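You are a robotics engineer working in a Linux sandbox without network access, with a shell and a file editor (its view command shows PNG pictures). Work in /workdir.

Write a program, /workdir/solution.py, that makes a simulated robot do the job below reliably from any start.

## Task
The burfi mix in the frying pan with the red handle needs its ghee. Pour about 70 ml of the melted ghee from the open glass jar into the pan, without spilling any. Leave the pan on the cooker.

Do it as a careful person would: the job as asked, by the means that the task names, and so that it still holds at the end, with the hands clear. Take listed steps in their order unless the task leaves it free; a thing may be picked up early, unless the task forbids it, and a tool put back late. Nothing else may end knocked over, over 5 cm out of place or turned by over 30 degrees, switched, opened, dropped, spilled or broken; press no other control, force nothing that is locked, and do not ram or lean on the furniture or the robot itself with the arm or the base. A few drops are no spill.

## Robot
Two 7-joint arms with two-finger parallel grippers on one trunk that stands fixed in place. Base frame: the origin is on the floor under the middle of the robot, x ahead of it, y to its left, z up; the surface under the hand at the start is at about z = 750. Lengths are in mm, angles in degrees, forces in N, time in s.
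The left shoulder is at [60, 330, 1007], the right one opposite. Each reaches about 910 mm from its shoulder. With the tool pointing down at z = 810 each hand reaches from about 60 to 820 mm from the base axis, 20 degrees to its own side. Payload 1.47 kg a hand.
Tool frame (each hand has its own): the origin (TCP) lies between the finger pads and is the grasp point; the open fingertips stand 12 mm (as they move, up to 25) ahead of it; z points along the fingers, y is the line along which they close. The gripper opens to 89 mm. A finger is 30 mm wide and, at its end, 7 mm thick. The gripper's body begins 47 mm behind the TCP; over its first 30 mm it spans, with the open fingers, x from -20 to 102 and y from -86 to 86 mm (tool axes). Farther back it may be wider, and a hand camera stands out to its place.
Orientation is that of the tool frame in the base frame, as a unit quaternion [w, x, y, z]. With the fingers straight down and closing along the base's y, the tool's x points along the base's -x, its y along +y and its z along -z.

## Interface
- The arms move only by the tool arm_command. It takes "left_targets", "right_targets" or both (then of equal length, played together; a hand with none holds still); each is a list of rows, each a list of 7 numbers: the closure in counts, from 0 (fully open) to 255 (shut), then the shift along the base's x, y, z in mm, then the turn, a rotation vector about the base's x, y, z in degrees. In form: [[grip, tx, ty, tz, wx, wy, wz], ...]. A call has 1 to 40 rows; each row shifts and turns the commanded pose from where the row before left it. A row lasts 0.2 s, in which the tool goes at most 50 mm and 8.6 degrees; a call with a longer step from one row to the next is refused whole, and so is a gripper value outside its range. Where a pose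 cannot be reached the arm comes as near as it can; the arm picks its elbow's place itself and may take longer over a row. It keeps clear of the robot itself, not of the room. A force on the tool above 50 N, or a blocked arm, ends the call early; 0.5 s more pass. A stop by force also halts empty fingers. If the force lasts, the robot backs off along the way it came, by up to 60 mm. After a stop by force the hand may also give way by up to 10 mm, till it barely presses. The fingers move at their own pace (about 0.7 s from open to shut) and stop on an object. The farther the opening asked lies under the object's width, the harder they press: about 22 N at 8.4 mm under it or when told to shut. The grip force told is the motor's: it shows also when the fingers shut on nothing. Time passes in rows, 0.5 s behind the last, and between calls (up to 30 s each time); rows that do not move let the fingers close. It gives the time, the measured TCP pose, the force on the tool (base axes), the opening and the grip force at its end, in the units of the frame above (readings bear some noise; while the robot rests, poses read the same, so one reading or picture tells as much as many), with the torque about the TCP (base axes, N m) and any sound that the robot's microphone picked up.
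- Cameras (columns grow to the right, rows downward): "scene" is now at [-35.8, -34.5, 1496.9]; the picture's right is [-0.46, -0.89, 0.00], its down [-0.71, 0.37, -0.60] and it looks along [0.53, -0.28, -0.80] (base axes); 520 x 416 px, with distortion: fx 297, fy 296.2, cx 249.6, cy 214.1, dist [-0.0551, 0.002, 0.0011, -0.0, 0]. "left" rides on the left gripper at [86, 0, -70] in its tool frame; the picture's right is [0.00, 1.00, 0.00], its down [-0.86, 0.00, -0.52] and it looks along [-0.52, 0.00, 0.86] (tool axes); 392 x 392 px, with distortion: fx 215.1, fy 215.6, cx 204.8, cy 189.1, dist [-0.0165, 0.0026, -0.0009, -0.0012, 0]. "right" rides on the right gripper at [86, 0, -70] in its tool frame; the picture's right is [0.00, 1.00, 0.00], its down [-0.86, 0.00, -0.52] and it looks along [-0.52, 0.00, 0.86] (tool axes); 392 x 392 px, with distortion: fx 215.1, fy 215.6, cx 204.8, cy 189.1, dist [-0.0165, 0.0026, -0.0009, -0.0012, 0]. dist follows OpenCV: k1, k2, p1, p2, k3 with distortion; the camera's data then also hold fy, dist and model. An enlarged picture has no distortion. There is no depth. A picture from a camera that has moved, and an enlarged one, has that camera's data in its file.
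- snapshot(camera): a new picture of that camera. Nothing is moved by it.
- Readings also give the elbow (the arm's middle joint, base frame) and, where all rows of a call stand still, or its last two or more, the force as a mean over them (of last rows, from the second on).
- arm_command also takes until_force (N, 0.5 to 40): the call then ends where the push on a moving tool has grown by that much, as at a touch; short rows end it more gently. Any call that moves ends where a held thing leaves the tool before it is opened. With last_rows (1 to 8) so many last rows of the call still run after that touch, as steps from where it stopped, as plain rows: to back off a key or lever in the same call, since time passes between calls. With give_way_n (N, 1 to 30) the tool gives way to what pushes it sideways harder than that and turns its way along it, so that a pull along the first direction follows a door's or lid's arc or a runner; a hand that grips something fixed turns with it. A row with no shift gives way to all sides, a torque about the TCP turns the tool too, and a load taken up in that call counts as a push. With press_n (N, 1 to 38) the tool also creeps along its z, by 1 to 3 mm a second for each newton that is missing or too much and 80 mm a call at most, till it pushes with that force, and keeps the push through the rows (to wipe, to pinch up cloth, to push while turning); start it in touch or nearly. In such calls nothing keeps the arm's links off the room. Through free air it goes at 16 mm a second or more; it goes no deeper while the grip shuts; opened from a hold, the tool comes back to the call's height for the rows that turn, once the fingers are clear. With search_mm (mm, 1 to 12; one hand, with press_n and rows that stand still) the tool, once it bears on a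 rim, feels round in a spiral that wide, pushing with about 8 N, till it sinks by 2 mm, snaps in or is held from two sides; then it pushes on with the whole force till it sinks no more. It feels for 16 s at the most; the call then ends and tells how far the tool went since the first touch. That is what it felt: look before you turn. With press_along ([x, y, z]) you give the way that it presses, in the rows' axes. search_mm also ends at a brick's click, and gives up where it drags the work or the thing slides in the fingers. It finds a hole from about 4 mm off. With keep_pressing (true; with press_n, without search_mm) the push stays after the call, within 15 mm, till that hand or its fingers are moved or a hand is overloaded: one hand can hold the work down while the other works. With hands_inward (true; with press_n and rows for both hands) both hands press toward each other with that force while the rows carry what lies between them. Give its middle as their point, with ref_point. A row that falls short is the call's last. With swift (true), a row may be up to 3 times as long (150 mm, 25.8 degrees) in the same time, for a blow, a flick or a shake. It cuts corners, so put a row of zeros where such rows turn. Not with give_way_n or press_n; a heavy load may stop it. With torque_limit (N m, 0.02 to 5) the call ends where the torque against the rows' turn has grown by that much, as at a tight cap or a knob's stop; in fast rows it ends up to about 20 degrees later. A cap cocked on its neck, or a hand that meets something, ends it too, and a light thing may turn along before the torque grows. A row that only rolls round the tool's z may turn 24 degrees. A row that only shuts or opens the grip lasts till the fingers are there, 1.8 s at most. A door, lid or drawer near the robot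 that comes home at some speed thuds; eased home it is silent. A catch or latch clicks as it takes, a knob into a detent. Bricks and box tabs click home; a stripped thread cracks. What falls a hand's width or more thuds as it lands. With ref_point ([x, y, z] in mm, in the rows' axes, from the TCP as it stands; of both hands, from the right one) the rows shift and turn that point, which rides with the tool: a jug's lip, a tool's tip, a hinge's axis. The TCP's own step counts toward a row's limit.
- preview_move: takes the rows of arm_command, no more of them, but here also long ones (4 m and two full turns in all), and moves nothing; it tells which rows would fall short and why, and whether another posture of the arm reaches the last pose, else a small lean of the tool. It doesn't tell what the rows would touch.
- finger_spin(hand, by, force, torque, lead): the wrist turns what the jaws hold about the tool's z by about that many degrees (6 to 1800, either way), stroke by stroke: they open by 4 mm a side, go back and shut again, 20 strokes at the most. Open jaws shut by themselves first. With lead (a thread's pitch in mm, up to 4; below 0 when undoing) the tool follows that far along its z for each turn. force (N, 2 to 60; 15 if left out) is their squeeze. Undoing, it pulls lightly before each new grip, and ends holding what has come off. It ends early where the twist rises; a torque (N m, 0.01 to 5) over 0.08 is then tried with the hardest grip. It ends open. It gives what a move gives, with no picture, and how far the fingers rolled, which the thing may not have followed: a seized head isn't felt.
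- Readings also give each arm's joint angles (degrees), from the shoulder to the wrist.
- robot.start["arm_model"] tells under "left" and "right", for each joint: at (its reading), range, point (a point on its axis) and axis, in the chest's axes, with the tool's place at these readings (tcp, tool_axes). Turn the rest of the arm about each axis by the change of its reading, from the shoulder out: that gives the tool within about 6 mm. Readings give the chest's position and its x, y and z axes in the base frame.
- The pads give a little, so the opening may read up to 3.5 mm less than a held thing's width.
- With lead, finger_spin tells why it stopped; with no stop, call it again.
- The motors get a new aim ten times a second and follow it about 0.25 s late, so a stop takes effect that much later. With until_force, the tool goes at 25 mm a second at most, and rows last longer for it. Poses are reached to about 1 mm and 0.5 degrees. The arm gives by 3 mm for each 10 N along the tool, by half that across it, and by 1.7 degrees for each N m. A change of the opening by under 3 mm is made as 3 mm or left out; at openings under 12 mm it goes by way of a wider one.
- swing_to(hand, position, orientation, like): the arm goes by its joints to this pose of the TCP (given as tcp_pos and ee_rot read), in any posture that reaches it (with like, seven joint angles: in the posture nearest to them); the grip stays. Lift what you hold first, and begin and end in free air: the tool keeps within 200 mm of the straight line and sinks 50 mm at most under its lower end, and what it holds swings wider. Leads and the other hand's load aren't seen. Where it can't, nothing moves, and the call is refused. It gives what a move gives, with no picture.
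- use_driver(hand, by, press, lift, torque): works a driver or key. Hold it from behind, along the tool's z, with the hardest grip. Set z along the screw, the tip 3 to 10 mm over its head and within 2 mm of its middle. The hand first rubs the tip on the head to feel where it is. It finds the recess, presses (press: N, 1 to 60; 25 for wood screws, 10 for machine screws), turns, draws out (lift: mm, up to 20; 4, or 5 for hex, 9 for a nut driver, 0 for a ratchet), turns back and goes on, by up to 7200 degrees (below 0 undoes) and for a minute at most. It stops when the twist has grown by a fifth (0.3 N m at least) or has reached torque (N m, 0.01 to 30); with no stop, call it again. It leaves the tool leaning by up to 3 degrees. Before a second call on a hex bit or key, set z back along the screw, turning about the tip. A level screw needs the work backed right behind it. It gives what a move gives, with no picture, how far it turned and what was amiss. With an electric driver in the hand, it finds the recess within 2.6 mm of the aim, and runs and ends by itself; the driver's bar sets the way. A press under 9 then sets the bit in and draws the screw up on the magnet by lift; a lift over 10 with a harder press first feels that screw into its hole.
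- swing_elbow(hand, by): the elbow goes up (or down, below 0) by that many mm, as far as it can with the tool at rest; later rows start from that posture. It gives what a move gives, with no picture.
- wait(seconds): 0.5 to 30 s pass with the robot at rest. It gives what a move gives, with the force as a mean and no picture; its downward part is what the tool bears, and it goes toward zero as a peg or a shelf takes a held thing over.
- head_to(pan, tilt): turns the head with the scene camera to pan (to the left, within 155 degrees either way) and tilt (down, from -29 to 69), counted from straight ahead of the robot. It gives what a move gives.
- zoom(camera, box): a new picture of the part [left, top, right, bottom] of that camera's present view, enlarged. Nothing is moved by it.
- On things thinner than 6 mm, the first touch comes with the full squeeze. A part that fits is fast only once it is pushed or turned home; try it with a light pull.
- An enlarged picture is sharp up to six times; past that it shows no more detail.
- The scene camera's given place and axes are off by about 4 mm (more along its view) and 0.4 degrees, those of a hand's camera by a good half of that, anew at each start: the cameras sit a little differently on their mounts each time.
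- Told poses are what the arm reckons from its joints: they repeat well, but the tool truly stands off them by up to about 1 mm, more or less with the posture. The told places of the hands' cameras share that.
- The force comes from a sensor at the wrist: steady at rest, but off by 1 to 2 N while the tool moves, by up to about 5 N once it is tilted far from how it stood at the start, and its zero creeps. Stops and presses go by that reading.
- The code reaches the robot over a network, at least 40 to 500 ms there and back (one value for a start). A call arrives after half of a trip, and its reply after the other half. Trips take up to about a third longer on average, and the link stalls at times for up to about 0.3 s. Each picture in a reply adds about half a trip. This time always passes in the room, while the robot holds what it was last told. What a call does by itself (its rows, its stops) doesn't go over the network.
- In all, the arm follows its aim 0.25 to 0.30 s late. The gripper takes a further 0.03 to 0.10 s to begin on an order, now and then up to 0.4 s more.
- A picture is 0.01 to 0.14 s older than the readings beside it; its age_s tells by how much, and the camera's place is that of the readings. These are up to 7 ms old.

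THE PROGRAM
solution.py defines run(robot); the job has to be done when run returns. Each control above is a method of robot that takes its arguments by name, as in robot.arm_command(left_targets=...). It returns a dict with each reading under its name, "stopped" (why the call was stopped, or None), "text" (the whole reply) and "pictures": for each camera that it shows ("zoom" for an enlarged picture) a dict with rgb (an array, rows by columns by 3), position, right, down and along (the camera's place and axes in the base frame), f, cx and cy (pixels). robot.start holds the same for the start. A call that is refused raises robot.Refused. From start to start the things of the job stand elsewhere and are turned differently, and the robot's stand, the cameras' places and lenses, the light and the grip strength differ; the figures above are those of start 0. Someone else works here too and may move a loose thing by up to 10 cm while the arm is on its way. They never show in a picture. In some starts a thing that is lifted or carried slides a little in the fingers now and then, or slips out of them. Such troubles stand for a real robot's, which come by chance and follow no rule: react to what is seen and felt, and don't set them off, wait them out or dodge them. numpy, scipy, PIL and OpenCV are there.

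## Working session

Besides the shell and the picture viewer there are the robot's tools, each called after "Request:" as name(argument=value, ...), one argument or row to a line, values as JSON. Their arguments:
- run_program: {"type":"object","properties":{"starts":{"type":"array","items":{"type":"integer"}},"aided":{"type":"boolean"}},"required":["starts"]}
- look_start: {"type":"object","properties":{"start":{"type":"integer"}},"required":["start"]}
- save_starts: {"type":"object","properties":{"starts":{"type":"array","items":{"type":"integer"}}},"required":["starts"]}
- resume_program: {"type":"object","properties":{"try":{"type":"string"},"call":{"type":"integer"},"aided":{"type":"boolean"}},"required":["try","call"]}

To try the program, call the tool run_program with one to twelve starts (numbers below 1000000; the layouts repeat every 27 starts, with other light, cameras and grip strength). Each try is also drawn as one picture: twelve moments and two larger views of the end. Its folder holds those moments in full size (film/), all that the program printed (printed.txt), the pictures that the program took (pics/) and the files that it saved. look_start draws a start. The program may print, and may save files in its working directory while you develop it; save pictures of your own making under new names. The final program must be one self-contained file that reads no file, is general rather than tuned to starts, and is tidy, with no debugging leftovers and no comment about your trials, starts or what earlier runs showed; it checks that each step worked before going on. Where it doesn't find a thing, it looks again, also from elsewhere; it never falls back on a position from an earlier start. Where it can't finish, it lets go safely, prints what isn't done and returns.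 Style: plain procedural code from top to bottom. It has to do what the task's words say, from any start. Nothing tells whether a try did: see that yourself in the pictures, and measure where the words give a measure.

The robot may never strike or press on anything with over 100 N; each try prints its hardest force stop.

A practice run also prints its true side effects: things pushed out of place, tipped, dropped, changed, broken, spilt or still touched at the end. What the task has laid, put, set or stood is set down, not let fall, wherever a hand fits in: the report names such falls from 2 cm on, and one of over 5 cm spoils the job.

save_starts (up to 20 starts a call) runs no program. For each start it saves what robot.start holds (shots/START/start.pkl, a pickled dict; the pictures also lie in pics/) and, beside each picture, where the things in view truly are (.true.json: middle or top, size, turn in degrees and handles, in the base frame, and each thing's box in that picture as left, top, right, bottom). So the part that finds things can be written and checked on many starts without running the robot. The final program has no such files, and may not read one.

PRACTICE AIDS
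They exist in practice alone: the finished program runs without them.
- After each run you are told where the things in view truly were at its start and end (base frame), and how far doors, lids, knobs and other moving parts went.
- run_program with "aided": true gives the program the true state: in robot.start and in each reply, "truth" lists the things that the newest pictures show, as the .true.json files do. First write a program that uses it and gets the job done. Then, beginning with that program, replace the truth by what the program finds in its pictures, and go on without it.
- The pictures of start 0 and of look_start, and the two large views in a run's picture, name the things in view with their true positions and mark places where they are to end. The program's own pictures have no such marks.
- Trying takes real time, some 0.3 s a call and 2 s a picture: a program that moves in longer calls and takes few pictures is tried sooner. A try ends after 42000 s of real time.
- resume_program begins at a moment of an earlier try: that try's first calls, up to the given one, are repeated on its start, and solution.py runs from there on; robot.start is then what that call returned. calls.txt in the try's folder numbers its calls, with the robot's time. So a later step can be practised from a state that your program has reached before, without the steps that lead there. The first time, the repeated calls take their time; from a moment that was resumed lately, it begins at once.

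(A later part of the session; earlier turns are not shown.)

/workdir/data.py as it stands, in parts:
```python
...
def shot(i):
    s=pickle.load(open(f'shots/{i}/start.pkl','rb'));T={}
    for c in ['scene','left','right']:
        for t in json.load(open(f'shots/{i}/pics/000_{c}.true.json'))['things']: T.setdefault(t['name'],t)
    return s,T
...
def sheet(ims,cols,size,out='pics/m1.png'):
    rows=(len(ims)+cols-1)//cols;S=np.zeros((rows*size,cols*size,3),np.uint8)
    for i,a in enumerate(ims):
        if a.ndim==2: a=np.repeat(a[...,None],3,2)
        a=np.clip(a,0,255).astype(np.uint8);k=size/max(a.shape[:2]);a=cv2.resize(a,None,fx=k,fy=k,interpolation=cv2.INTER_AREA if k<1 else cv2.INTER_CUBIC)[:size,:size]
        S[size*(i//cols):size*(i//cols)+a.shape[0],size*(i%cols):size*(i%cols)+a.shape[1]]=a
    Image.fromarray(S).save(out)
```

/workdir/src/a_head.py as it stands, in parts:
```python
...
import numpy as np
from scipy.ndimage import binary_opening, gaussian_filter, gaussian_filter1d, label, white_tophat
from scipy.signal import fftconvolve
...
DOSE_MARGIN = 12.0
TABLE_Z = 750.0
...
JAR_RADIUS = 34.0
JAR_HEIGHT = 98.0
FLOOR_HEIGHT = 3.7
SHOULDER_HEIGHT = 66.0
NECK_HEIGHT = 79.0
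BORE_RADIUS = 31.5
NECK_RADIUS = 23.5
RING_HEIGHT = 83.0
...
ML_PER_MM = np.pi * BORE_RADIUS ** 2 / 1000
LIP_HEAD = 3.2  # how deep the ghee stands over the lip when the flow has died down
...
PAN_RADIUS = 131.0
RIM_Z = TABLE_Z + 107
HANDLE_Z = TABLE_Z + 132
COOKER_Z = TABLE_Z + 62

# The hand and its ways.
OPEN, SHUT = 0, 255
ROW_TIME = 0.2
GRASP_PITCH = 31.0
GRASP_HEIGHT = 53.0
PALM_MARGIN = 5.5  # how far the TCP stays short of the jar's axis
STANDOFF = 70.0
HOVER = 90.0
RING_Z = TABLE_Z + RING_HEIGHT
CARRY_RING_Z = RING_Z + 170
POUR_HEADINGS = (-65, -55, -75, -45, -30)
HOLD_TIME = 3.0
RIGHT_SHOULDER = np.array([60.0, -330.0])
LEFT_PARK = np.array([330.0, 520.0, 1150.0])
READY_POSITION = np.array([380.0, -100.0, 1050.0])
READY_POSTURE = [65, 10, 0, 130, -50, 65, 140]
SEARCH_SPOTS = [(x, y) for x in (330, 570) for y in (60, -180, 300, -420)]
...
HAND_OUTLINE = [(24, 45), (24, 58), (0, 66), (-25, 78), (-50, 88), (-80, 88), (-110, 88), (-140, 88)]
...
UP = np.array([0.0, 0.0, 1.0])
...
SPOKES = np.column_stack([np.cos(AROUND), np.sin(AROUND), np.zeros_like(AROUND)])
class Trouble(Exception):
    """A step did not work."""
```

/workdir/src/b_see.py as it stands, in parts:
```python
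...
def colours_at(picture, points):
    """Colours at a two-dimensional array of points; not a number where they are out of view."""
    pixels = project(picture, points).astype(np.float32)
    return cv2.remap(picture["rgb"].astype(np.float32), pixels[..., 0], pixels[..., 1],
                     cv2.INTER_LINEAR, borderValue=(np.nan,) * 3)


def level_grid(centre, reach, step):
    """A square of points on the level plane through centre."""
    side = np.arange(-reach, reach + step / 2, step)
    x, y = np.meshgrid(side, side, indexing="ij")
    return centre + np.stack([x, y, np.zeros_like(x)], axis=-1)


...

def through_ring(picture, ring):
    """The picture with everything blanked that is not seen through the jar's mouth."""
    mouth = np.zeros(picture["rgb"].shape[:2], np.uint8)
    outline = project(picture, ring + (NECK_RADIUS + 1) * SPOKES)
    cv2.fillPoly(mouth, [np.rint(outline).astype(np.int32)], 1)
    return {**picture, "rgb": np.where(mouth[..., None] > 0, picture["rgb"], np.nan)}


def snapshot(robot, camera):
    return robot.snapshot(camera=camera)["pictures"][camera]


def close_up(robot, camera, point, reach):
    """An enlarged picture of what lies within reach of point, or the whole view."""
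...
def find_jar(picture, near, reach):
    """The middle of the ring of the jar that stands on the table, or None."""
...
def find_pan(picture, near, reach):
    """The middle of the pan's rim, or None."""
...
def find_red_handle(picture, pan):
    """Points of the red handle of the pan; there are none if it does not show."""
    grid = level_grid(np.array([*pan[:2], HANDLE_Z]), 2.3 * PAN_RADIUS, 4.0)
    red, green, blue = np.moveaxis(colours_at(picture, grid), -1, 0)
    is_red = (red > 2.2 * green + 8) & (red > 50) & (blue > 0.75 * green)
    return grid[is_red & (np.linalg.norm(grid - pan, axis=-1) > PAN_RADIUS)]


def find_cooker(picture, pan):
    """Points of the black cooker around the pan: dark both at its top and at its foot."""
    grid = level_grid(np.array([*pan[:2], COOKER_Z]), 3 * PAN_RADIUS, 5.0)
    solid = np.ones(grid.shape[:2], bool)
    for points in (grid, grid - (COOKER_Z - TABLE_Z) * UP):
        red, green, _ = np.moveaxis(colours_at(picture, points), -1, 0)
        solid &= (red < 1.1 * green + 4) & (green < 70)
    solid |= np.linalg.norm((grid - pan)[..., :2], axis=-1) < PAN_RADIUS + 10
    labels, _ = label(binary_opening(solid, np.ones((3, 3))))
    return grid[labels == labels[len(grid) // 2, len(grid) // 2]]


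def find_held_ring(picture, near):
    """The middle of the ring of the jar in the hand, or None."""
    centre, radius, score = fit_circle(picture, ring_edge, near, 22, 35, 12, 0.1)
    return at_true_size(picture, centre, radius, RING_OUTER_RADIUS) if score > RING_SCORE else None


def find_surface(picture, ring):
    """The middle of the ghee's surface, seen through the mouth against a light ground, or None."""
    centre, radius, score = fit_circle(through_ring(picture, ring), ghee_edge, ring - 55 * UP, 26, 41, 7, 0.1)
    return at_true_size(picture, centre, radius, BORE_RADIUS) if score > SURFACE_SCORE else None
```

View /workdir/pics/m1.png

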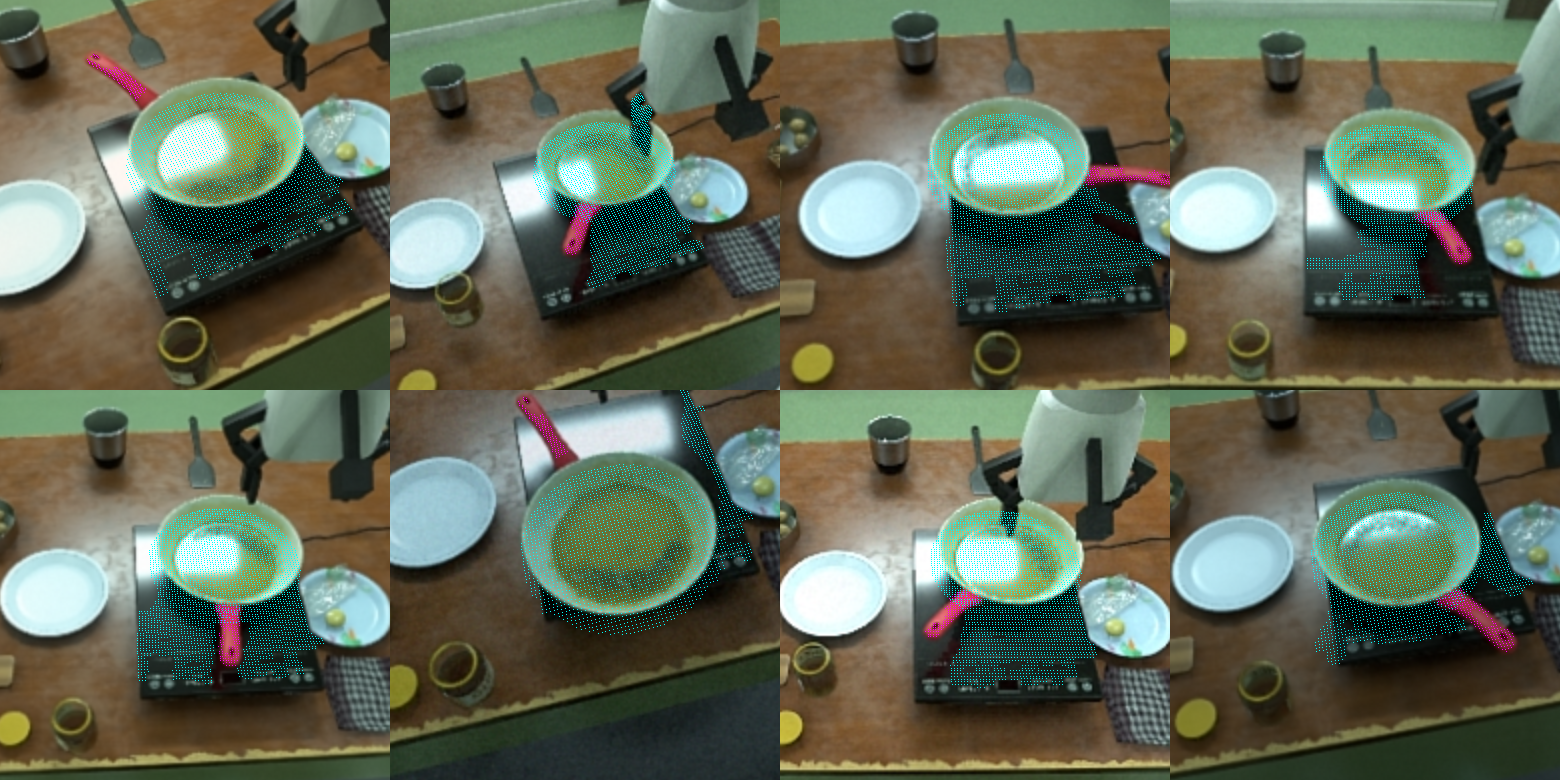

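```bash
cd /workdir && python3 - <<'EOF'
s=open('/workdir/src/b_see.py').read()
a=s.index('def find_cooker');b=s.index('def find_held_ring')
s=s[:a]+'''def find_cooker(picture, pan):
    """Points of the cooker's top: the oblong under the pan that covers most black and least wood."""
    step = 6.0
    grid = level_grid(np.array([*pan[:2], COOKER_Z]), 3 * PAN_RADIUS, step)
    black, wood = True, False
    for points in (grid, grid - (COOKER_Z - TABLE_Z) * UP):
        red, green, blue = np.moveaxis(colours_at(picture, points), -1, 0)
        black = black & (red < green + 12) & (green < 60)
        wood = wood | ((red > 1.2 * green) & (green > 1.2 * blue) & (green > 25))
    from_pan = grid - grid[len(grid) // 2, len(grid) // 2]
    distance = np.linalg.norm(from_pan, axis=-1)
    evidence = np.where(distance < PAN_RADIUS, 0.5, 1.0 * black - wood)
    fits = []
    for yaw in np.radians(np.arange(0, 180, 3)):
        axes = np.array([[np.cos(yaw), np.sin(yaw), 0], [-np.sin(yaw), np.cos(yaw), 0]])
        oblong = (abs(from_pan @ axes.T) < COOKER_SIZE / 2).all(axis=-1)
        votes = np.where(distance < 150, fftconvolve(evidence, oblong, mode="same"), -np.inf)
        best = np.unravel_index(np.argmax(votes), votes.shape)
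        fits.append((votes[best], grid[best] + from_pan[oblong]))
    return max(fits, key=lambda fit: fit[0])[1]


'''+s[b:]
open('/workdir/src/b_see.py','w').write(s)
s=open('/workdir/src/a_head.py').read()
s=s.replace("binary_opening, gaussian_filter, gaussian_filter1d, label, white_tophat","gaussian_filter, gaussian_filter1d, white_tophat").replace("COOKER_Z = TABLE_Z + 62\n","COOKER_Z = TABLE_Z + 62\nCOOKER_SIZE = np.array([376.0, 300.0])\n")
open('/workdir/src/a_head.py','w').write(s)
EOF
cat > tscene.py <<'EOF'
from data import *
exec(open('src/a_head.py').read()+open('src/b_see.py').read())
import time
o=[]
for i in range(40):
    s,T=shot(i);p=s['pictures']['scene'];t0=time.time()
    c=find_pan(p,np.array([500,-100,857.]),350);K=find_cooker(p,c);H=find_red_handle(p,c)
    k=np.array(T.get('induction cooker',{'centre':[582,-150]})['centre'][:2])
    o.append('%d %s %s h%d'%(i,(K.min(0)[:2]-k+[188,150]).round().astype(int),(K.max(0)[:2]-k-[188,150]).round().astype(int),len(H)))
print(' | '.join(o),time.time()-t0)
EOF
python3 tscene.py
cat > src/c_move.py <<'EOF'


# ---------------------------------------------------------------- moving

def tool_turn(heading, pitch):
    """Fingers pointing along heading and by pitch below level, with the camera on top."""
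    return Rotation.from_euler("ZYZ", [heading, 90 + pitch, 180], degrees=True)


def jar_turn(heading, tilt=0.0):
    """A jar that leans by tilt toward heading."""
    return Rotation.from_euler("ZY", [heading, tilt], degrees=True)


def hand_pose(state, hand="right"):
    return np.array(state[f"{hand}_tcp_pos"]), Rotation.from_quat(np.roll(state[f"{hand}_ee_rot"], -1))


def raised(pose, height):
    return pose[0] + height * UP, pose[1]


def rows_along(pose, path, grip, speed, rate):
    """Rows from pose through the poses of path, within speed (mm/s) and rate (degrees/s)."""
    rows = []
    for goal in path:
        shift, turn = goal[0] - pose[0], (goal[1] * pose[1].inv()).as_rotvec(degrees=True)
        seconds = max(np.linalg.norm(shift) / speed, np.linalg.norm(turn) / rate)
        count = max(1, int(np.ceil(seconds / ROW_TIME - 0.05)))
        rows += [[grip, *(np.concatenate([shift, turn]) / count).tolist()]] * count
        pose = goal
    return rows


def play(robot, rows, hand="right", **options):
    for first in range(0, len(rows), 40):
        state = robot.arm_command(**{f"{hand}_targets": rows[first:first + 40]}, **options)
        if state["stopped"]:
            break
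    return state


def check_arrival(state, goal, hand="right"):
    position, turn = hand_pose(state, hand)
    if state["stopped"]:
        raise Trouble(f"the arm was {state['stopped']}")
    if np.linalg.norm(position - goal[0]) > 6 or np.degrees((turn * goal[1].inv()).magnitude()) > 2:
        raise Trouble(f"the {hand} hand did not get to {goal[0].round()}")


def move(robot, state, path, grip, speed=150.0, rate=30.0, **options):
    """Take the right hand through the poses of path, and make sure that it got there."""
    state = play(robot, rows_along(hand_pose(state), path, grip, speed, rate), **options)
    check_arrival(state, path[-1])
    return state


def in_reach(robot, state, path, grip):
    rows = rows_along(hand_pose(state), path, grip, 400.0, 50.0)
    return "fall short" not in robot.preview_move(right_targets=rows)["text"]


def set_grip(robot, grip):
    return robot.arm_command(right_targets=[[grip, 0, 0, 0, 0, 0, 0]])


def read_state(robot):
    return robot.wait(seconds=0.5)


def holds_jar(state):
    return abs(state["right_opening"] - (2 * JAR_RADIUS - 2)) < 5 and state["right_grasp_force"] > 8


def park_left_arm(robot):
    start = hand_pose(robot.start, "left")
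    goal = LEFT_PARK, start[1]
    check_arrival(play(robot, rows_along(start, [goal], OPEN, 200.0, 30.0), "left"), goal, "left")


def swing_to_ready(robot):
    """Bring the empty right hand high over the table, in the posture that the job needs."""
    turn = tool_turn(-20, 50)
    state = robot.swing_to(hand="right", position=READY_POSITION.tolist(),
                           orientation=np.roll(turn.as_quat(), 1).tolist(), like=READY_POSTURE)
    check_arrival(state, (READY_POSITION, turn))
    return state


def withdraw(robot):
    """Back the empty hand away from whatever is between its fingers, and lift it clear."""
    state = read_state(robot)
    position, turn = hand_pose(state)
    clear_z = TABLE_Z + JAR_HEIGHT + 80
    if position[2] < TABLE_Z + JAR_HEIGHT + 20:
        state = set_grip(robot, OPEN)
        back = max(0.0, min(STANDOFF, 2 * (TABLE_Z + GRASP_HEIGHT + 40 - position[2])))
        position = position - turn.apply([0, 0, back])
    path = [(position, turn), (np.array([*position[:2], max(position[2], clear_z)]), turn)]
    return play(robot, rows_along(hand_pose(state), path, OPEN, 100.0, 30.0))
EOF
cat > src/d_job.py <<'EOF'


# ---------------------------------------------------------------- the steps of the job

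def search_table(robot, find, height, reach):
    """Look over the table piece by piece, with the head's camera and then with the hand's."""
    for camera in ("scene", "right"):
        for spot in SEARCH_SPOTS:
            point = np.array([*spot, height], float)
            found = find(close_up(robot, camera, point, reach + 35), point, reach)
            if found is not None:
                return found
    return None


def survey(robot):
    """The pan's middle, the jar's ring, and points of all that stands tall near the jar."""
    pan = jar = None
    for look in range(3):
        picture = snapshot(robot, "scene")
        seen = find_pan(picture, np.mean(SEARCH_SPOTS, axis=0), 400)
        if pan is None and seen is not None and len(find_red_handle(picture, seen)) > 10:
            pan = seen
            obstacles = np.vstack([pan + PAN_RADIUS * SPOKES, find_red_handle(picture, pan),
                                   find_cooker(picture, pan)])
        if jar is None:
            jar = search_table(robot, find_jar, RING_Z, 150)
        if pan is not None and jar is not None:
            return pan, jar, obstacles
        state = swing_to_ready(robot)
        robot.head_to(pan=-20 * look, tilt=55)
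        if look:
            move(robot, state, [(READY_POSITION + [0, -250, 50], hand_pose(state)[1])], OPEN)
    raise Trouble("the pan with the red handle was not found" if pan is None else "the jar was not found")


def grasp_poses(jar, heading):
    """The hand hovering, standing off, and around the jar."""
    turn = tool_turn(heading, GRASP_PITCH)
    grasp = np.array([*jar[:2], TABLE_Z + GRASP_HEIGHT]) - turn.apply([0, 0, PALM_MARGIN])
    standoff = grasp - turn.apply([0, 0, STANDOFF]), turn
    return [raised(standoff, HOVER), standoff, (grasp, turn)]


def choose_heading(robot, state, jar, obstacles, ruled_out):
    """A way to the jar that keeps clear of the cooker and the pan, and that the arm can follow."""
    outward = jar[:2] - RIGHT_SHOULDER
    easiest = np.degrees(np.arctan2(outward[1], outward[0])) - 65
    outline = np.array([(ahead, side * across, 0) for ahead, across in HAND_OUTLINE for side in (-1, 1)])

    def merit(heading):
        hand = jar + jar_turn(heading).apply(outline)
        return min(cdist(hand[:, :2], obstacles[:, :2]).min(), 30) - 0.15 * abs(heading - easiest)

    for heading in sorted(range(-60, 51, 5), key=merit, reverse=True):
        if all(abs(heading - other) > 5 for other in ruled_out):
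            poses = grasp_poses(jar, heading)
            if in_reach(robot, state, poses + [raised(poses[-1], CARRY_RING_Z - RING_Z)], OPEN):
                return heading
    raise Trouble("the jar stands where the hand cannot take it")


def reach_for_jar(robot, state, jar, heading):
    """Put the open hand around the jar in stages, looking after each.

    Gives the last sighting of the jar, or None, and whether the hand is around it.
    """
    for stage, allowed in enumerate((25, 25, 9)):
        guard = {"until_force": 6} if stage else {}
        state = move(robot, state, [grasp_poses(jar, heading)[stage]], OPEN, **guard)
        seen = find_jar(snapshot(robot, "right"), jar, 130)
        if seen is None or np.linalg.norm(seen - jar) > allowed:
            return seen, False
        if stage and np.linalg.norm(seen - jar) > 2.5:
            move(robot, state, [grasp_poses(seen, heading)[stage]], OPEN, until_force=6)
            state = read_state(robot)
        jar = seen
    return jar, True


def pick_up_jar(robot, jar, obstacles):
    """Take the jar and lift it. Gives its pose in the tool's frame, and its pose on the table."""
    state = swing_to_ready(robot)
    ruled_out = []
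    for _ in range(6):
        if jar is None:
            state = swing_to_ready(robot)
            jar = search_table(robot, find_jar, RING_Z, 150)
            if jar is None:
                raise Trouble("the jar is no longer to be seen standing on the table")
        heading = choose_heading(robot, state, jar, obstacles, ruled_out)
        try:
            jar, around = reach_for_jar(robot, state, jar, heading)
        except Trouble:
            ruled_out.append(heading)
            around = False
        if around:
            state = set_grip(robot, SHUT)
            ring = find_held_ring(close_up(robot, "right", jar, 45), jar)
            if holds_jar(state) and ring is not None:
                position, turn = hand_pose(state)
                hold = {"ring": turn.inv().apply(ring - position), "turn": turn.inv() * jar_turn(heading)}
                lifted = raised((position, turn), CARRY_RING_Z - RING_Z)
                state = play(robot, rows_along((position, turn), [lifted], SHUT, 100.0, 30.0))
                if holds_jar(state):
                    return hold, (ring, jar_turn(heading))
        state = withdraw(robot)
    raise Trouble("the jar could not be taken")


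def jar_pose(state, hold):
    position, turn = hand_pose(state)
    return position + turn.apply(hold["ring"]), turn * hold["turn"]


def hand_for(hold, pose):
    """The hand's pose that puts the held jar in this pose."""
    turn = pose[1] * hold["turn"].inv()
    return pose[0] - turn.apply(hold["ring"]), turn


def pouring_pose(pan, heading, tilt):
    """The jar with its lip over the pan's middle, as low as its foot allows above the rim."""
    turn, angle = jar_turn(heading, tilt), np.radians(tilt)
    lip_z = RIM_Z + max(LIP_CLEARANCE, FOOT_CLEARANCE + JAR_HEIGHT * np.cos(angle) + 9 * np.sin(angle))
    return np.array([*pan[:2], lip_z]) - turn.apply([NECK_RADIUS + 2, 0, JAR_HEIGHT - RING_HEIGHT]), turn


def pouring_path(hold, pan, heading, tilts):
    return [hand_for(hold, pouring_pose(pan, heading, tilt)) for tilt in tilts]


def carrying_path(state, hold, goal):
    """Poses of the hand that take the jar up, level across, and down to goal."""
    ring, turn = jar_pose(state, hold)
    way = [(np.array([*ring[:2], CARRY_RING_Z]), turn), (np.array([*goal[0][:2], CARRY_RING_Z]), goal[1]), goal]
    return [hand_for(hold, pose) for pose in way]


def bring_over_pan(robot, hold, pan):
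    """Hold the jar upright over the pan where it now stands. Gives the state, the pan and the heading."""
    state = read_state(robot)
    for _ in range(5):
        for heading in POUR_HEADINGS:
            path = carrying_path(state, hold, pouring_pose(pan, heading, 0))
            if in_reach(robot, state, path + pouring_path(hold, pan, heading, range(20, 101, 20)), SHUT):
                break
        else:
            raise Trouble("the arm cannot tilt the jar over the pan")
        state = move(robot, state, path[:2], SHUT)
        seen = find_pan(snapshot(robot, "right"), pan, 130)
        if seen is None:
            seen = find_pan(snapshot(robot, "scene"), pan, 200)
        if seen is None:
            back = path[1][0] - jar_turn(heading).apply([120, 0, -30]), path[1][1]
            state = move(robot, state, [back], SHUT)
            seen = find_pan(snapshot(robot, "right"), pan, 200)
            pan = pan if seen is None else seen
        elif np.linalg.norm(seen - pan) < 25:
            return move(robot, state, pouring_path(hold, seen, heading, [0]), SHUT), seen, heading
        else:
            pan = seen
    raise Trouble("the pan is no longer to be seen")


def look_into_jar(robot, state, hold):
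    """The ml in the upright jar, or None. Also notes in hold how far the jar has slid."""
    if not holds_jar(state):
        raise Trouble("the jar has slipped out of the hand")
    position, turn = hand_pose(state)
    expected, lean = jar_pose(state, hold)
    picture = close_up(robot, "right", expected - 12 * UP, 42)
    ring = find_held_ring(picture, expected)
    if ring is None:
        return None
    hold["ring"] = turn.inv().apply(ring - position)
    surface = find_surface(picture, ring)
    if surface is None:
        return None
    depth = np.linalg.norm(ring - surface)
    slide = Rotation.from_rotvec(np.cross(lean.apply(UP), (ring - surface) / depth))
    if np.degrees(slide.magnitude()) > 2.5:
        hold["turn"] = turn.inv() * slide * lean
    return (RING_HEIGHT - depth - FLOOR_HEIGHT) * ML_PER_MM


def measure_ghee(robot, state, hold, pan, heading):
    """Look into the jar from slightly different places until two looks agree."""
    readings = []
    for aside in (0, 12, -12, 24, -24, 0):
        position, turn = pouring_path(hold, pan, heading, [0])[0]
        state = move(robot, state, [(position + turn.apply([0, aside, 0]), turn)], SHUT)
        volume = look_into_jar(robot, state, hold)
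        if volume is not None and volume > DOSE - DOSE_MARGIN:
            if readings and abs(volume - readings[-1]) < 4:
                return state, (volume + readings[-1]) / 2
            readings.append(volume)
    raise Trouble("no sure reading of the level shows enough ghee in the jar")


def kept_at(tilt):
    """The ml that stay in the jar at this tilt."""
    heights = np.arange(FLOOR_HEIGHT + 1.5, JAR_HEIGHT)
    radii = np.interp(heights, [SHOULDER_HEIGHT, NECK_HEIGHT], [BORE_RADIUS, NECK_RADIUS])
    weir = JAR_HEIGHT if tilt < 90 else NECK_HEIGHT
    angle = np.radians(tilt)
    chord = NECK_RADIUS - (LIP_HEAD + (weir - heights) * np.cos(angle)) / np.sin(angle)
    chord = np.clip(chord / radii, -1, 1)
    return np.sum(radii ** 2 * (np.arccos(chord) - chord * np.sqrt(1 - chord ** 2))) / 1000


def tilt_that_keeps(volume):
    tilts = np.arange(100.0, 30.0, -0.5)
    return float(np.interp(volume, [kept_at(tilt) for tilt in tilts], tilts))


def tip_and_return(robot, state, hold, pan, heading, before, after):
    """Tilt briskly to the brink, slowly on till after ml stay, let it run out, and right the jar."""
    brink, last = tilt_that_keeps(before) - 6, tilt_that_keeps(after)
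    rising = pouring_path(hold, pan, heading, np.linspace(0, brink, 5))
    flowing = pouring_path(hold, pan, heading, np.linspace(brink, last, 4)[1:])
    state = move(robot, state, rising, SHUT, rate=25.0)
    rows = rows_along(hand_pose(state), flowing, SHUT, 50.0, POUR_RATE)
    state = play(robot, rows + [[SHUT, 0, 0, 0, 0, 0, 0]] * round(HOLD_TIME / ROW_TIME))
    check_arrival(state, flowing[-1])
    return move(robot, state, pouring_path(hold, pan, heading, np.linspace(last, 0, 5)[1:]), SHUT, rate=38.0)


def pour_dose(robot, hold, pan):
    """Pour the dose, read the level again, and add to it if it is short. Gives the ml poured."""
    state, pan, heading = bring_over_pan(robot, hold, pan)
    state, full = measure_ghee(robot, state, hold, pan, heading)
    left, aim = full, full - DOSE
    for _ in range(3):
        state = tip_and_return(robot, state, hold, pan, heading, left, aim)
        left = look_into_jar(robot, state, hold)
        if left is None:
            left = look_into_jar(robot, robot.wait(seconds=1), hold)
        if left is None:
            raise Trouble("the level could not be read after the pour")
        if full - left > DOSE - DOSE_MARGIN:
            break
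        aim -= 0.7 * (DOSE - (full - left))
    return full - left


def put_back(robot, hold, home):
    """Right the jar, carry it to where it stood, lower it till it touches, and let go."""
    state = read_state(robot)
    if holds_jar(state):
        ring, turn = jar_pose(state, hold)
        heading, tilt, _ = turn.as_euler("ZXY", degrees=True)[[0, 2, 1]]
        if abs(tilt) > 15:
            upright = np.array([*ring[:2], CARRY_RING_Z]), jar_turn(heading)
            state = move(robot, state, [hand_for(hold, upright)], SHUT)
        state = move(robot, state, carrying_path(state, hold, raised(home, 25)), SHUT, speed=200.0)
    if not holds_jar(state):
        raise Trouble("it has slipped out of the hand")
    rows = rows_along(hand_pose(state), [hand_for(hold, raised(home, -12))], SHUT, 20.0, 10.0)
    state = play(robot, rows, until_force=3.5)
    if not state["stopped"]:
        raise Trouble("it did not touch the table")
    set_grip(robot, OPEN)
    withdraw(robot)
    seen = find_jar(snapshot(robot, "right"), home[0], 130)
    if seen is None or np.linalg.norm(seen - home[0]) > 30:
        raise Trouble("it is not seen standing in its place")


def run(robot):
    try:
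        park_left_arm(robot)
        pan, jar, obstacles = survey(robot)
        hold, home = pick_up_jar(robot, jar, obstacles)
    except (Trouble, robot.Refused) as trouble:
        print(f"Not done: no ghee is poured; {trouble}.")
        return
    try:
        poured = pour_dose(robot, hold, pan)
        verdict = "Poured" if abs(poured - DOSE) <= DOSE_MARGIN else "Not done as asked: poured"
        print(f"{verdict} about {poured:.0f} ml of ghee into the pan.")
    except (Trouble, robot.Refused) as trouble:
        print(f"Not done: the dose is not poured for certain; {trouble}.")
    try:
        put_back(robot, hold, home)
    except (Trouble, robot.Refused) as trouble:
        print(f"Not done: the jar is not back on the table; {trouble}.")
EOF
sed -i 's/^HOLD_TIME = 3.0/POUR_RATE = 6.0\nHOLD_TIME = 3.0\nLIP_CLEARANCE = 33.0\nFOOT_CLEARANCE = 13.0/' src/a_head.py
cat > dev.py <<'EOF'


import pickle, traceback
DEV = {"log": []}
class Spy:
    def __init__(self, robot):
        self.r, self.start, self.Refused = robot, robot.start, robot.Refused
    def __getattr__(self, name):
        def call(**kw):
            out = getattr(self.r, name)(**kw)
            DEV["clock"] = out.get("clock", DEV.get("clock"))
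            DEV["log"].append((name, kw, {k: v for k, v in out.items() if k != "pictures"}))
            return out
        return call
def spy(name):
    f = globals()[name]
    def g(*a, **k):
        try: out = f(*a, **k)
        except Trouble as t:
            DEV["log"].append(("!" + name, DEV.get("clock"), str(t))); raise
        DEV["log"].append(("=" + name, DEV.get("clock"), out[1:] if name in ("measure_ghee", "bring_over_pan") else None if name in ("tip_and_return", "move", "survey") else out))
        return out
    globals()[name] = g
_run = run
def run(robot):
    setup(robot)
    for n in ("find_jar", "find_pan", "find_held_ring", "find_surface", "choose_heading", "look_into_jar", "measure_ghee", "tip_and_return", "bring_over_pan", "move", "tilt_that_keeps", "put_back", "pick_up_jar"): spy(n)
    try:
        _run(Spy(robot)); finish(Spy(robot))
    except Exception: print(traceback.format_exc()[-500:])
    finally: pickle.dump(DEV["log"], open("dev.pkl", "wb"))
def finish(robot): pass
EOF
cat > dry.py <<'EOF'
def setup(robot):
    global tip_and_return, DOSE_MARGIN
    def tip_and_return(robot, state, hold, pan, heading, before, after):
        global DOSE
        DOSE = 0
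        return state
EOF
cat > showdev.py <<'EOF'
import pickle,sys,numpy as np
np.set_printoptions(precision=1,suppress=True,linewidth=200)
for run in sys.argv[2:]:
    L=pickle.load(open(run+'/dev.pkl','rb'));o=[]
    for n,a,b in L:
        if n[0]=='!' and (sys.argv[1]=='v' or n!='!move'): o.append(f'{n}@{a} {b[:90]}')
        elif n[0]=='=' and n not in('=move','=pick_up_jar','=bring_over_pan') and (sys.argv[1]=='v' or n in('=choose_heading','=look_into_jar','=tilt_that_keeps','=put_back')):
            o.append(f'{n[1:].replace("find_","")}@{a} '+(str(round(b,1)) if isinstance(b,float) else str(b)))
        elif n=='arm_command' and b['stopped']: o.append(f"STOP@{b['clock']} z{b['right_tcp_pos'][2]} F{b['right_contact_force']} "+b['stopped'][30:60])
    print(run,'; '.join(o))
EOF
cat src/[a-d]_*.py dev.py dry.py > solution.py; python3 -c "import solution as s;print([(t,round(s.kept_at(t),1)) for t in (60,70,72,78,82,86,90,94,100)])"
```

```text
0 [-4 14] [ 4 26] h153 | 1 [10 14] [6 2] h138 | 2 [12 14] [8 2] h16 | 3 [ -8 -26] [-48  70] h134 | 4 [ 6 -4] [14  8] h129 | 5 [-14   7] [-6 19] h158 | 6 [  2 -70] [-86   2] h191 | 7 [10 14] [6 2] h180 | 8 [ 6 11] [ 2 -1] h162 | 9 [ -6 -44] [26  4] h170 | 10 [ 0 12] [ 8 24] h107 | 11 [-236   12] [-228   24] h128 | 12 [  8 -50] [-80  22] h159 | 13 [-11  -3] [-3  9] h140 | 14 [27 10] [23 -2] h150 | 15 [ 3 12] [-1  0] h155 | 16 [6 7] [14 19] h183 | 17 [ -8 -62] [-96  10] h179 | 18 [-20 -50] [24 10] h160 | 19 [-6 -7] [2 5] h156 | 20 [10 -2] [18 10] h206 | 21 [ 6 -2] [14 10] h162 | 22 [-8  5] [ 0 17] h193 | 23 [2 1] [10 13] h175 | 24 [ 18 -22] [38 14] h140 | 25 [14 11] [10 -1] h197 | 26 [ 2 21] [-2  9] h93 | 27 [-29 -40] [-33 -52] h159 | 28 [4 8] [ 0 -4] h48 | 29 [ 8 15] [16 27] h142 | 30 [-46 -96] [-74  12] h159 | 31 [14 -8] [22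  4] h6 | 32 [-20   2] [-12  14] h169 | 33 [-202   15] [-194   27] h141 | 34 [ 5 21] [1 9] h146 | 35 [-3  5] [ 5 17] h158 | 36 [ 10 -30] [  6 -42] h149 | 37 [2 4] [10 16] h187 | 38 [-241   17] [-233   29] h128 | 39 [ 13 -71] [-75   1] h181 0.1031191349029541
[(60, np.float64(168.1)), (70, np.float64(116.9)), (72, np.float64(106.6)), (78, np.float64(76.9)), (82, np.float64(58.5)), (86, np.float64(41.6)), (90, np.float64(26.4)), (94, np.float64(18.2)), (100, np.float64(9.4))]
```

```bash
cd /workdir && python3 - <<'EOF'
s=open('/workdir/src/b_see.py').read()
a=s.index('    black, wood = True, False');b=s.index('    fits = []')
s=s[:a]+'''    colours = np.stack([colours_at(picture, grid - drop * UP) for drop in (0, COOKER_Z - TABLE_Z)])
    bright, dim = colours.max(axis=-1), colours.min(axis=-1)
    black = (bright < 36).all(axis=0)
    coloured = ((bright > 36) & (bright > 1.3 * dim) & (colours[..., 0] < 2.5 * colours[..., 1])).any(axis=0)
    from_pan = grid - grid[len(grid) // 2, len(grid) // 2]
    distance = np.linalg.norm(from_pan, axis=-1)
    behind_pan = np.linalg.norm(at_height(picture, grid - 30 * UP, RIM_Z) - pan, axis=-1) < PAN_RADIUS + 15
    evidence = np.where(behind_pan, 0.3, 1.0 * black - coloured)
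'''+s[b:]
s=s.replace("that covers most black and least wood","with most black and least colour in it")
s=s.replace('''def through_ring(''','''def at_height(picture, points, z):
    """Where the lines of sight to points pass that height."""
    rays = points - picture["position"]
    return picture["position"] + rays * (z - picture["position"][2]) / rays[..., 2:]


def through_ring(''')
open('/workdir/src/b_see.py','w').write(s)
EOF
python3 tscene.py
```

```text
0 [  2 -22] [22 14] h153 | 1 [10 14] [6 2] h138 | 2 [48 20] [44  8] h16 | 3 [10 -2] [  6 -14] h134 | 4 [18  8] [14 -4] h129 | 5 [-2 -5] [ -6 -17] h158 | 6 [-10 -70] [-50  26] h191 | 7 [ 64 -58] [120  26] h180 | 8 [ 0 11] [-4 -1] h162 | 9 [  0 -98] [92 34] h170 | 10 [12 24] [ 8 12] h107 | 11 [-38  -6] [18 78] h128 | 12 [  8 -32] [  4 -44] h159 | 13 [-5 15] [-9  3] h140 | 14 [ 93 -74] [149  10] h150 | 15 [ 3 12] [-1  0] h155 | 16 [54  1] [86 49] h183 | 17 [ -8 -38] [-12 -50] h179 | 18 [ 16 -98] [96 10] h160 | 19 [ 0 -7] [ -4 -19] h156 | 20 [  4 -62] [60 22] h206 | 21 [  0 -86] [92 46] h162 | 22 [ 4 17] [0 5] h193 | 23 [ 8 13] [4 1] h175 | 24 [102 -64] [170  32] h140 | 25 [116 -85] [208  59] h197 | 26 [ 2 21] [-2  9] h93 | 27 [-29 -88] [ 15 -28] h159 | 28 [70  8] [78 20] h48 | 29 [20 27] [16 15] h142 | 30 [-4  0] [ -8 -12] h159 | 31 [20 10] [16 -2] h6 | 32 [ -8 -10] [-12 -22] h169 | 33 [-4 -9] [ -8 -21] h141 | 34 [113 -39] [157  21] h146 | 35 [ 9 17] [5 5] h158 | 36 [  76 -126] [168   6] h149 | 37 [14 16] [10  4] h187 | 38 [-7 17] [-11   5] h128 | 39 [ 13 -41] [  9 -53] h181 0.11175322532653809
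```

```bash
cd /workdir && cat > tck.py <<'EOF'
from data import *
exec(open('src/a_head.py').read()+open('src/b_see.py').read())
from scipy.ndimage import binary_opening,binary_closing,label
def find_cooker(picture, pan):
    grid = level_grid(np.array([*pan[:2], COOKER_Z]), 3 * PAN_RADIUS, 5.0)
    colours = np.stack([colours_at(picture, grid - drop * UP) for drop in (0, COOKER_Z - TABLE_Z)])
    red, green, blue = np.moveaxis(colours, -1, 0)
    wood = (red > 1.2 * green) & (green > 1.25 * blue) & (green > 20)
    solid = ((green < 90) & ~wood).all(axis=0)
    solid |= np.linalg.norm((grid - pan)[..., :2], axis=-1) < PAN_RADIUS - 20
    labels, _ = label(binary_opening(solid, np.ones((2, 2))))
    return grid[labels == labels[len(grid) // 2, len(grid) // 2]]
ims=[];o=[]
for i in range(40):
    s,T=shot(i);p=s['pictures']['scene']
    c=find_pan(p,np.array([500,-100,857.]),350);K=find_cooker(p,c)
    k=np.array(T.get('induction cooker',{'centre':[582,-150]})['centre'][:2])
    o.append('%d %d/%d/%d'%(i,np.linalg.norm(K[:,:2]-(k+[-188,150]),axis=1).min(),K[:,0].min()-k[0]+188,K[:,1].max()-k[1]-150))
    if i in (7,14,25,11,21,36,9,38):
        g=level_grid(np.r_[c[:2],812],390,2.);im=np.nan_to_num(colours_at(p,g))*1.5
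        for a,b in ((K[:,:2]-g[0,0,:2])/2).astype(int): im[min(a,390),min(b,390)]=(0,255,255)
        ims.append(im[::-1,::-1])
print(' | '.join(o));sheet(ims,4,391)
EOF
python3 tck.py
```

```text
0 21/1/9 | 1 6/5/28 | 2 2/-3/29 | 3 2/-41/88 | 4 12/-62/29 | 5 2/-46/43 | 6 28/-7/17 | 7 3/2/8 | 8 27/-2/10 | 9 2/-1/7 | 10 4/0/44 | 11 41/-26/-9 | 12 5/-6/29 | 13 2/-62/86 | 14 36/21/-2 | 15 23/-62/16 | 16 32/-36/23 | 17 20/-16/56 | 18 2/-7/41 | 19 1/-8/25 | 20 9/9/17 | 21 29/9/9 | 22 1/-16/144 | 23 23/-52/60 | 24 8/8/3 | 25 2/-2/11 | 26 21/-54/100 | 27 36/-35/-35 | 28 2/-11/11 | 29 14/9/41 | 30 1/-44/133 | 31 14/14/21 | 32 2/-28/28 | 33 1/-81/176 | 34 4/-76/30 | 35 7/-8/26 | 36 1/-11/14 | 37 33/-52/35 | 38 4/-16/89 | 39 8/3/37
```

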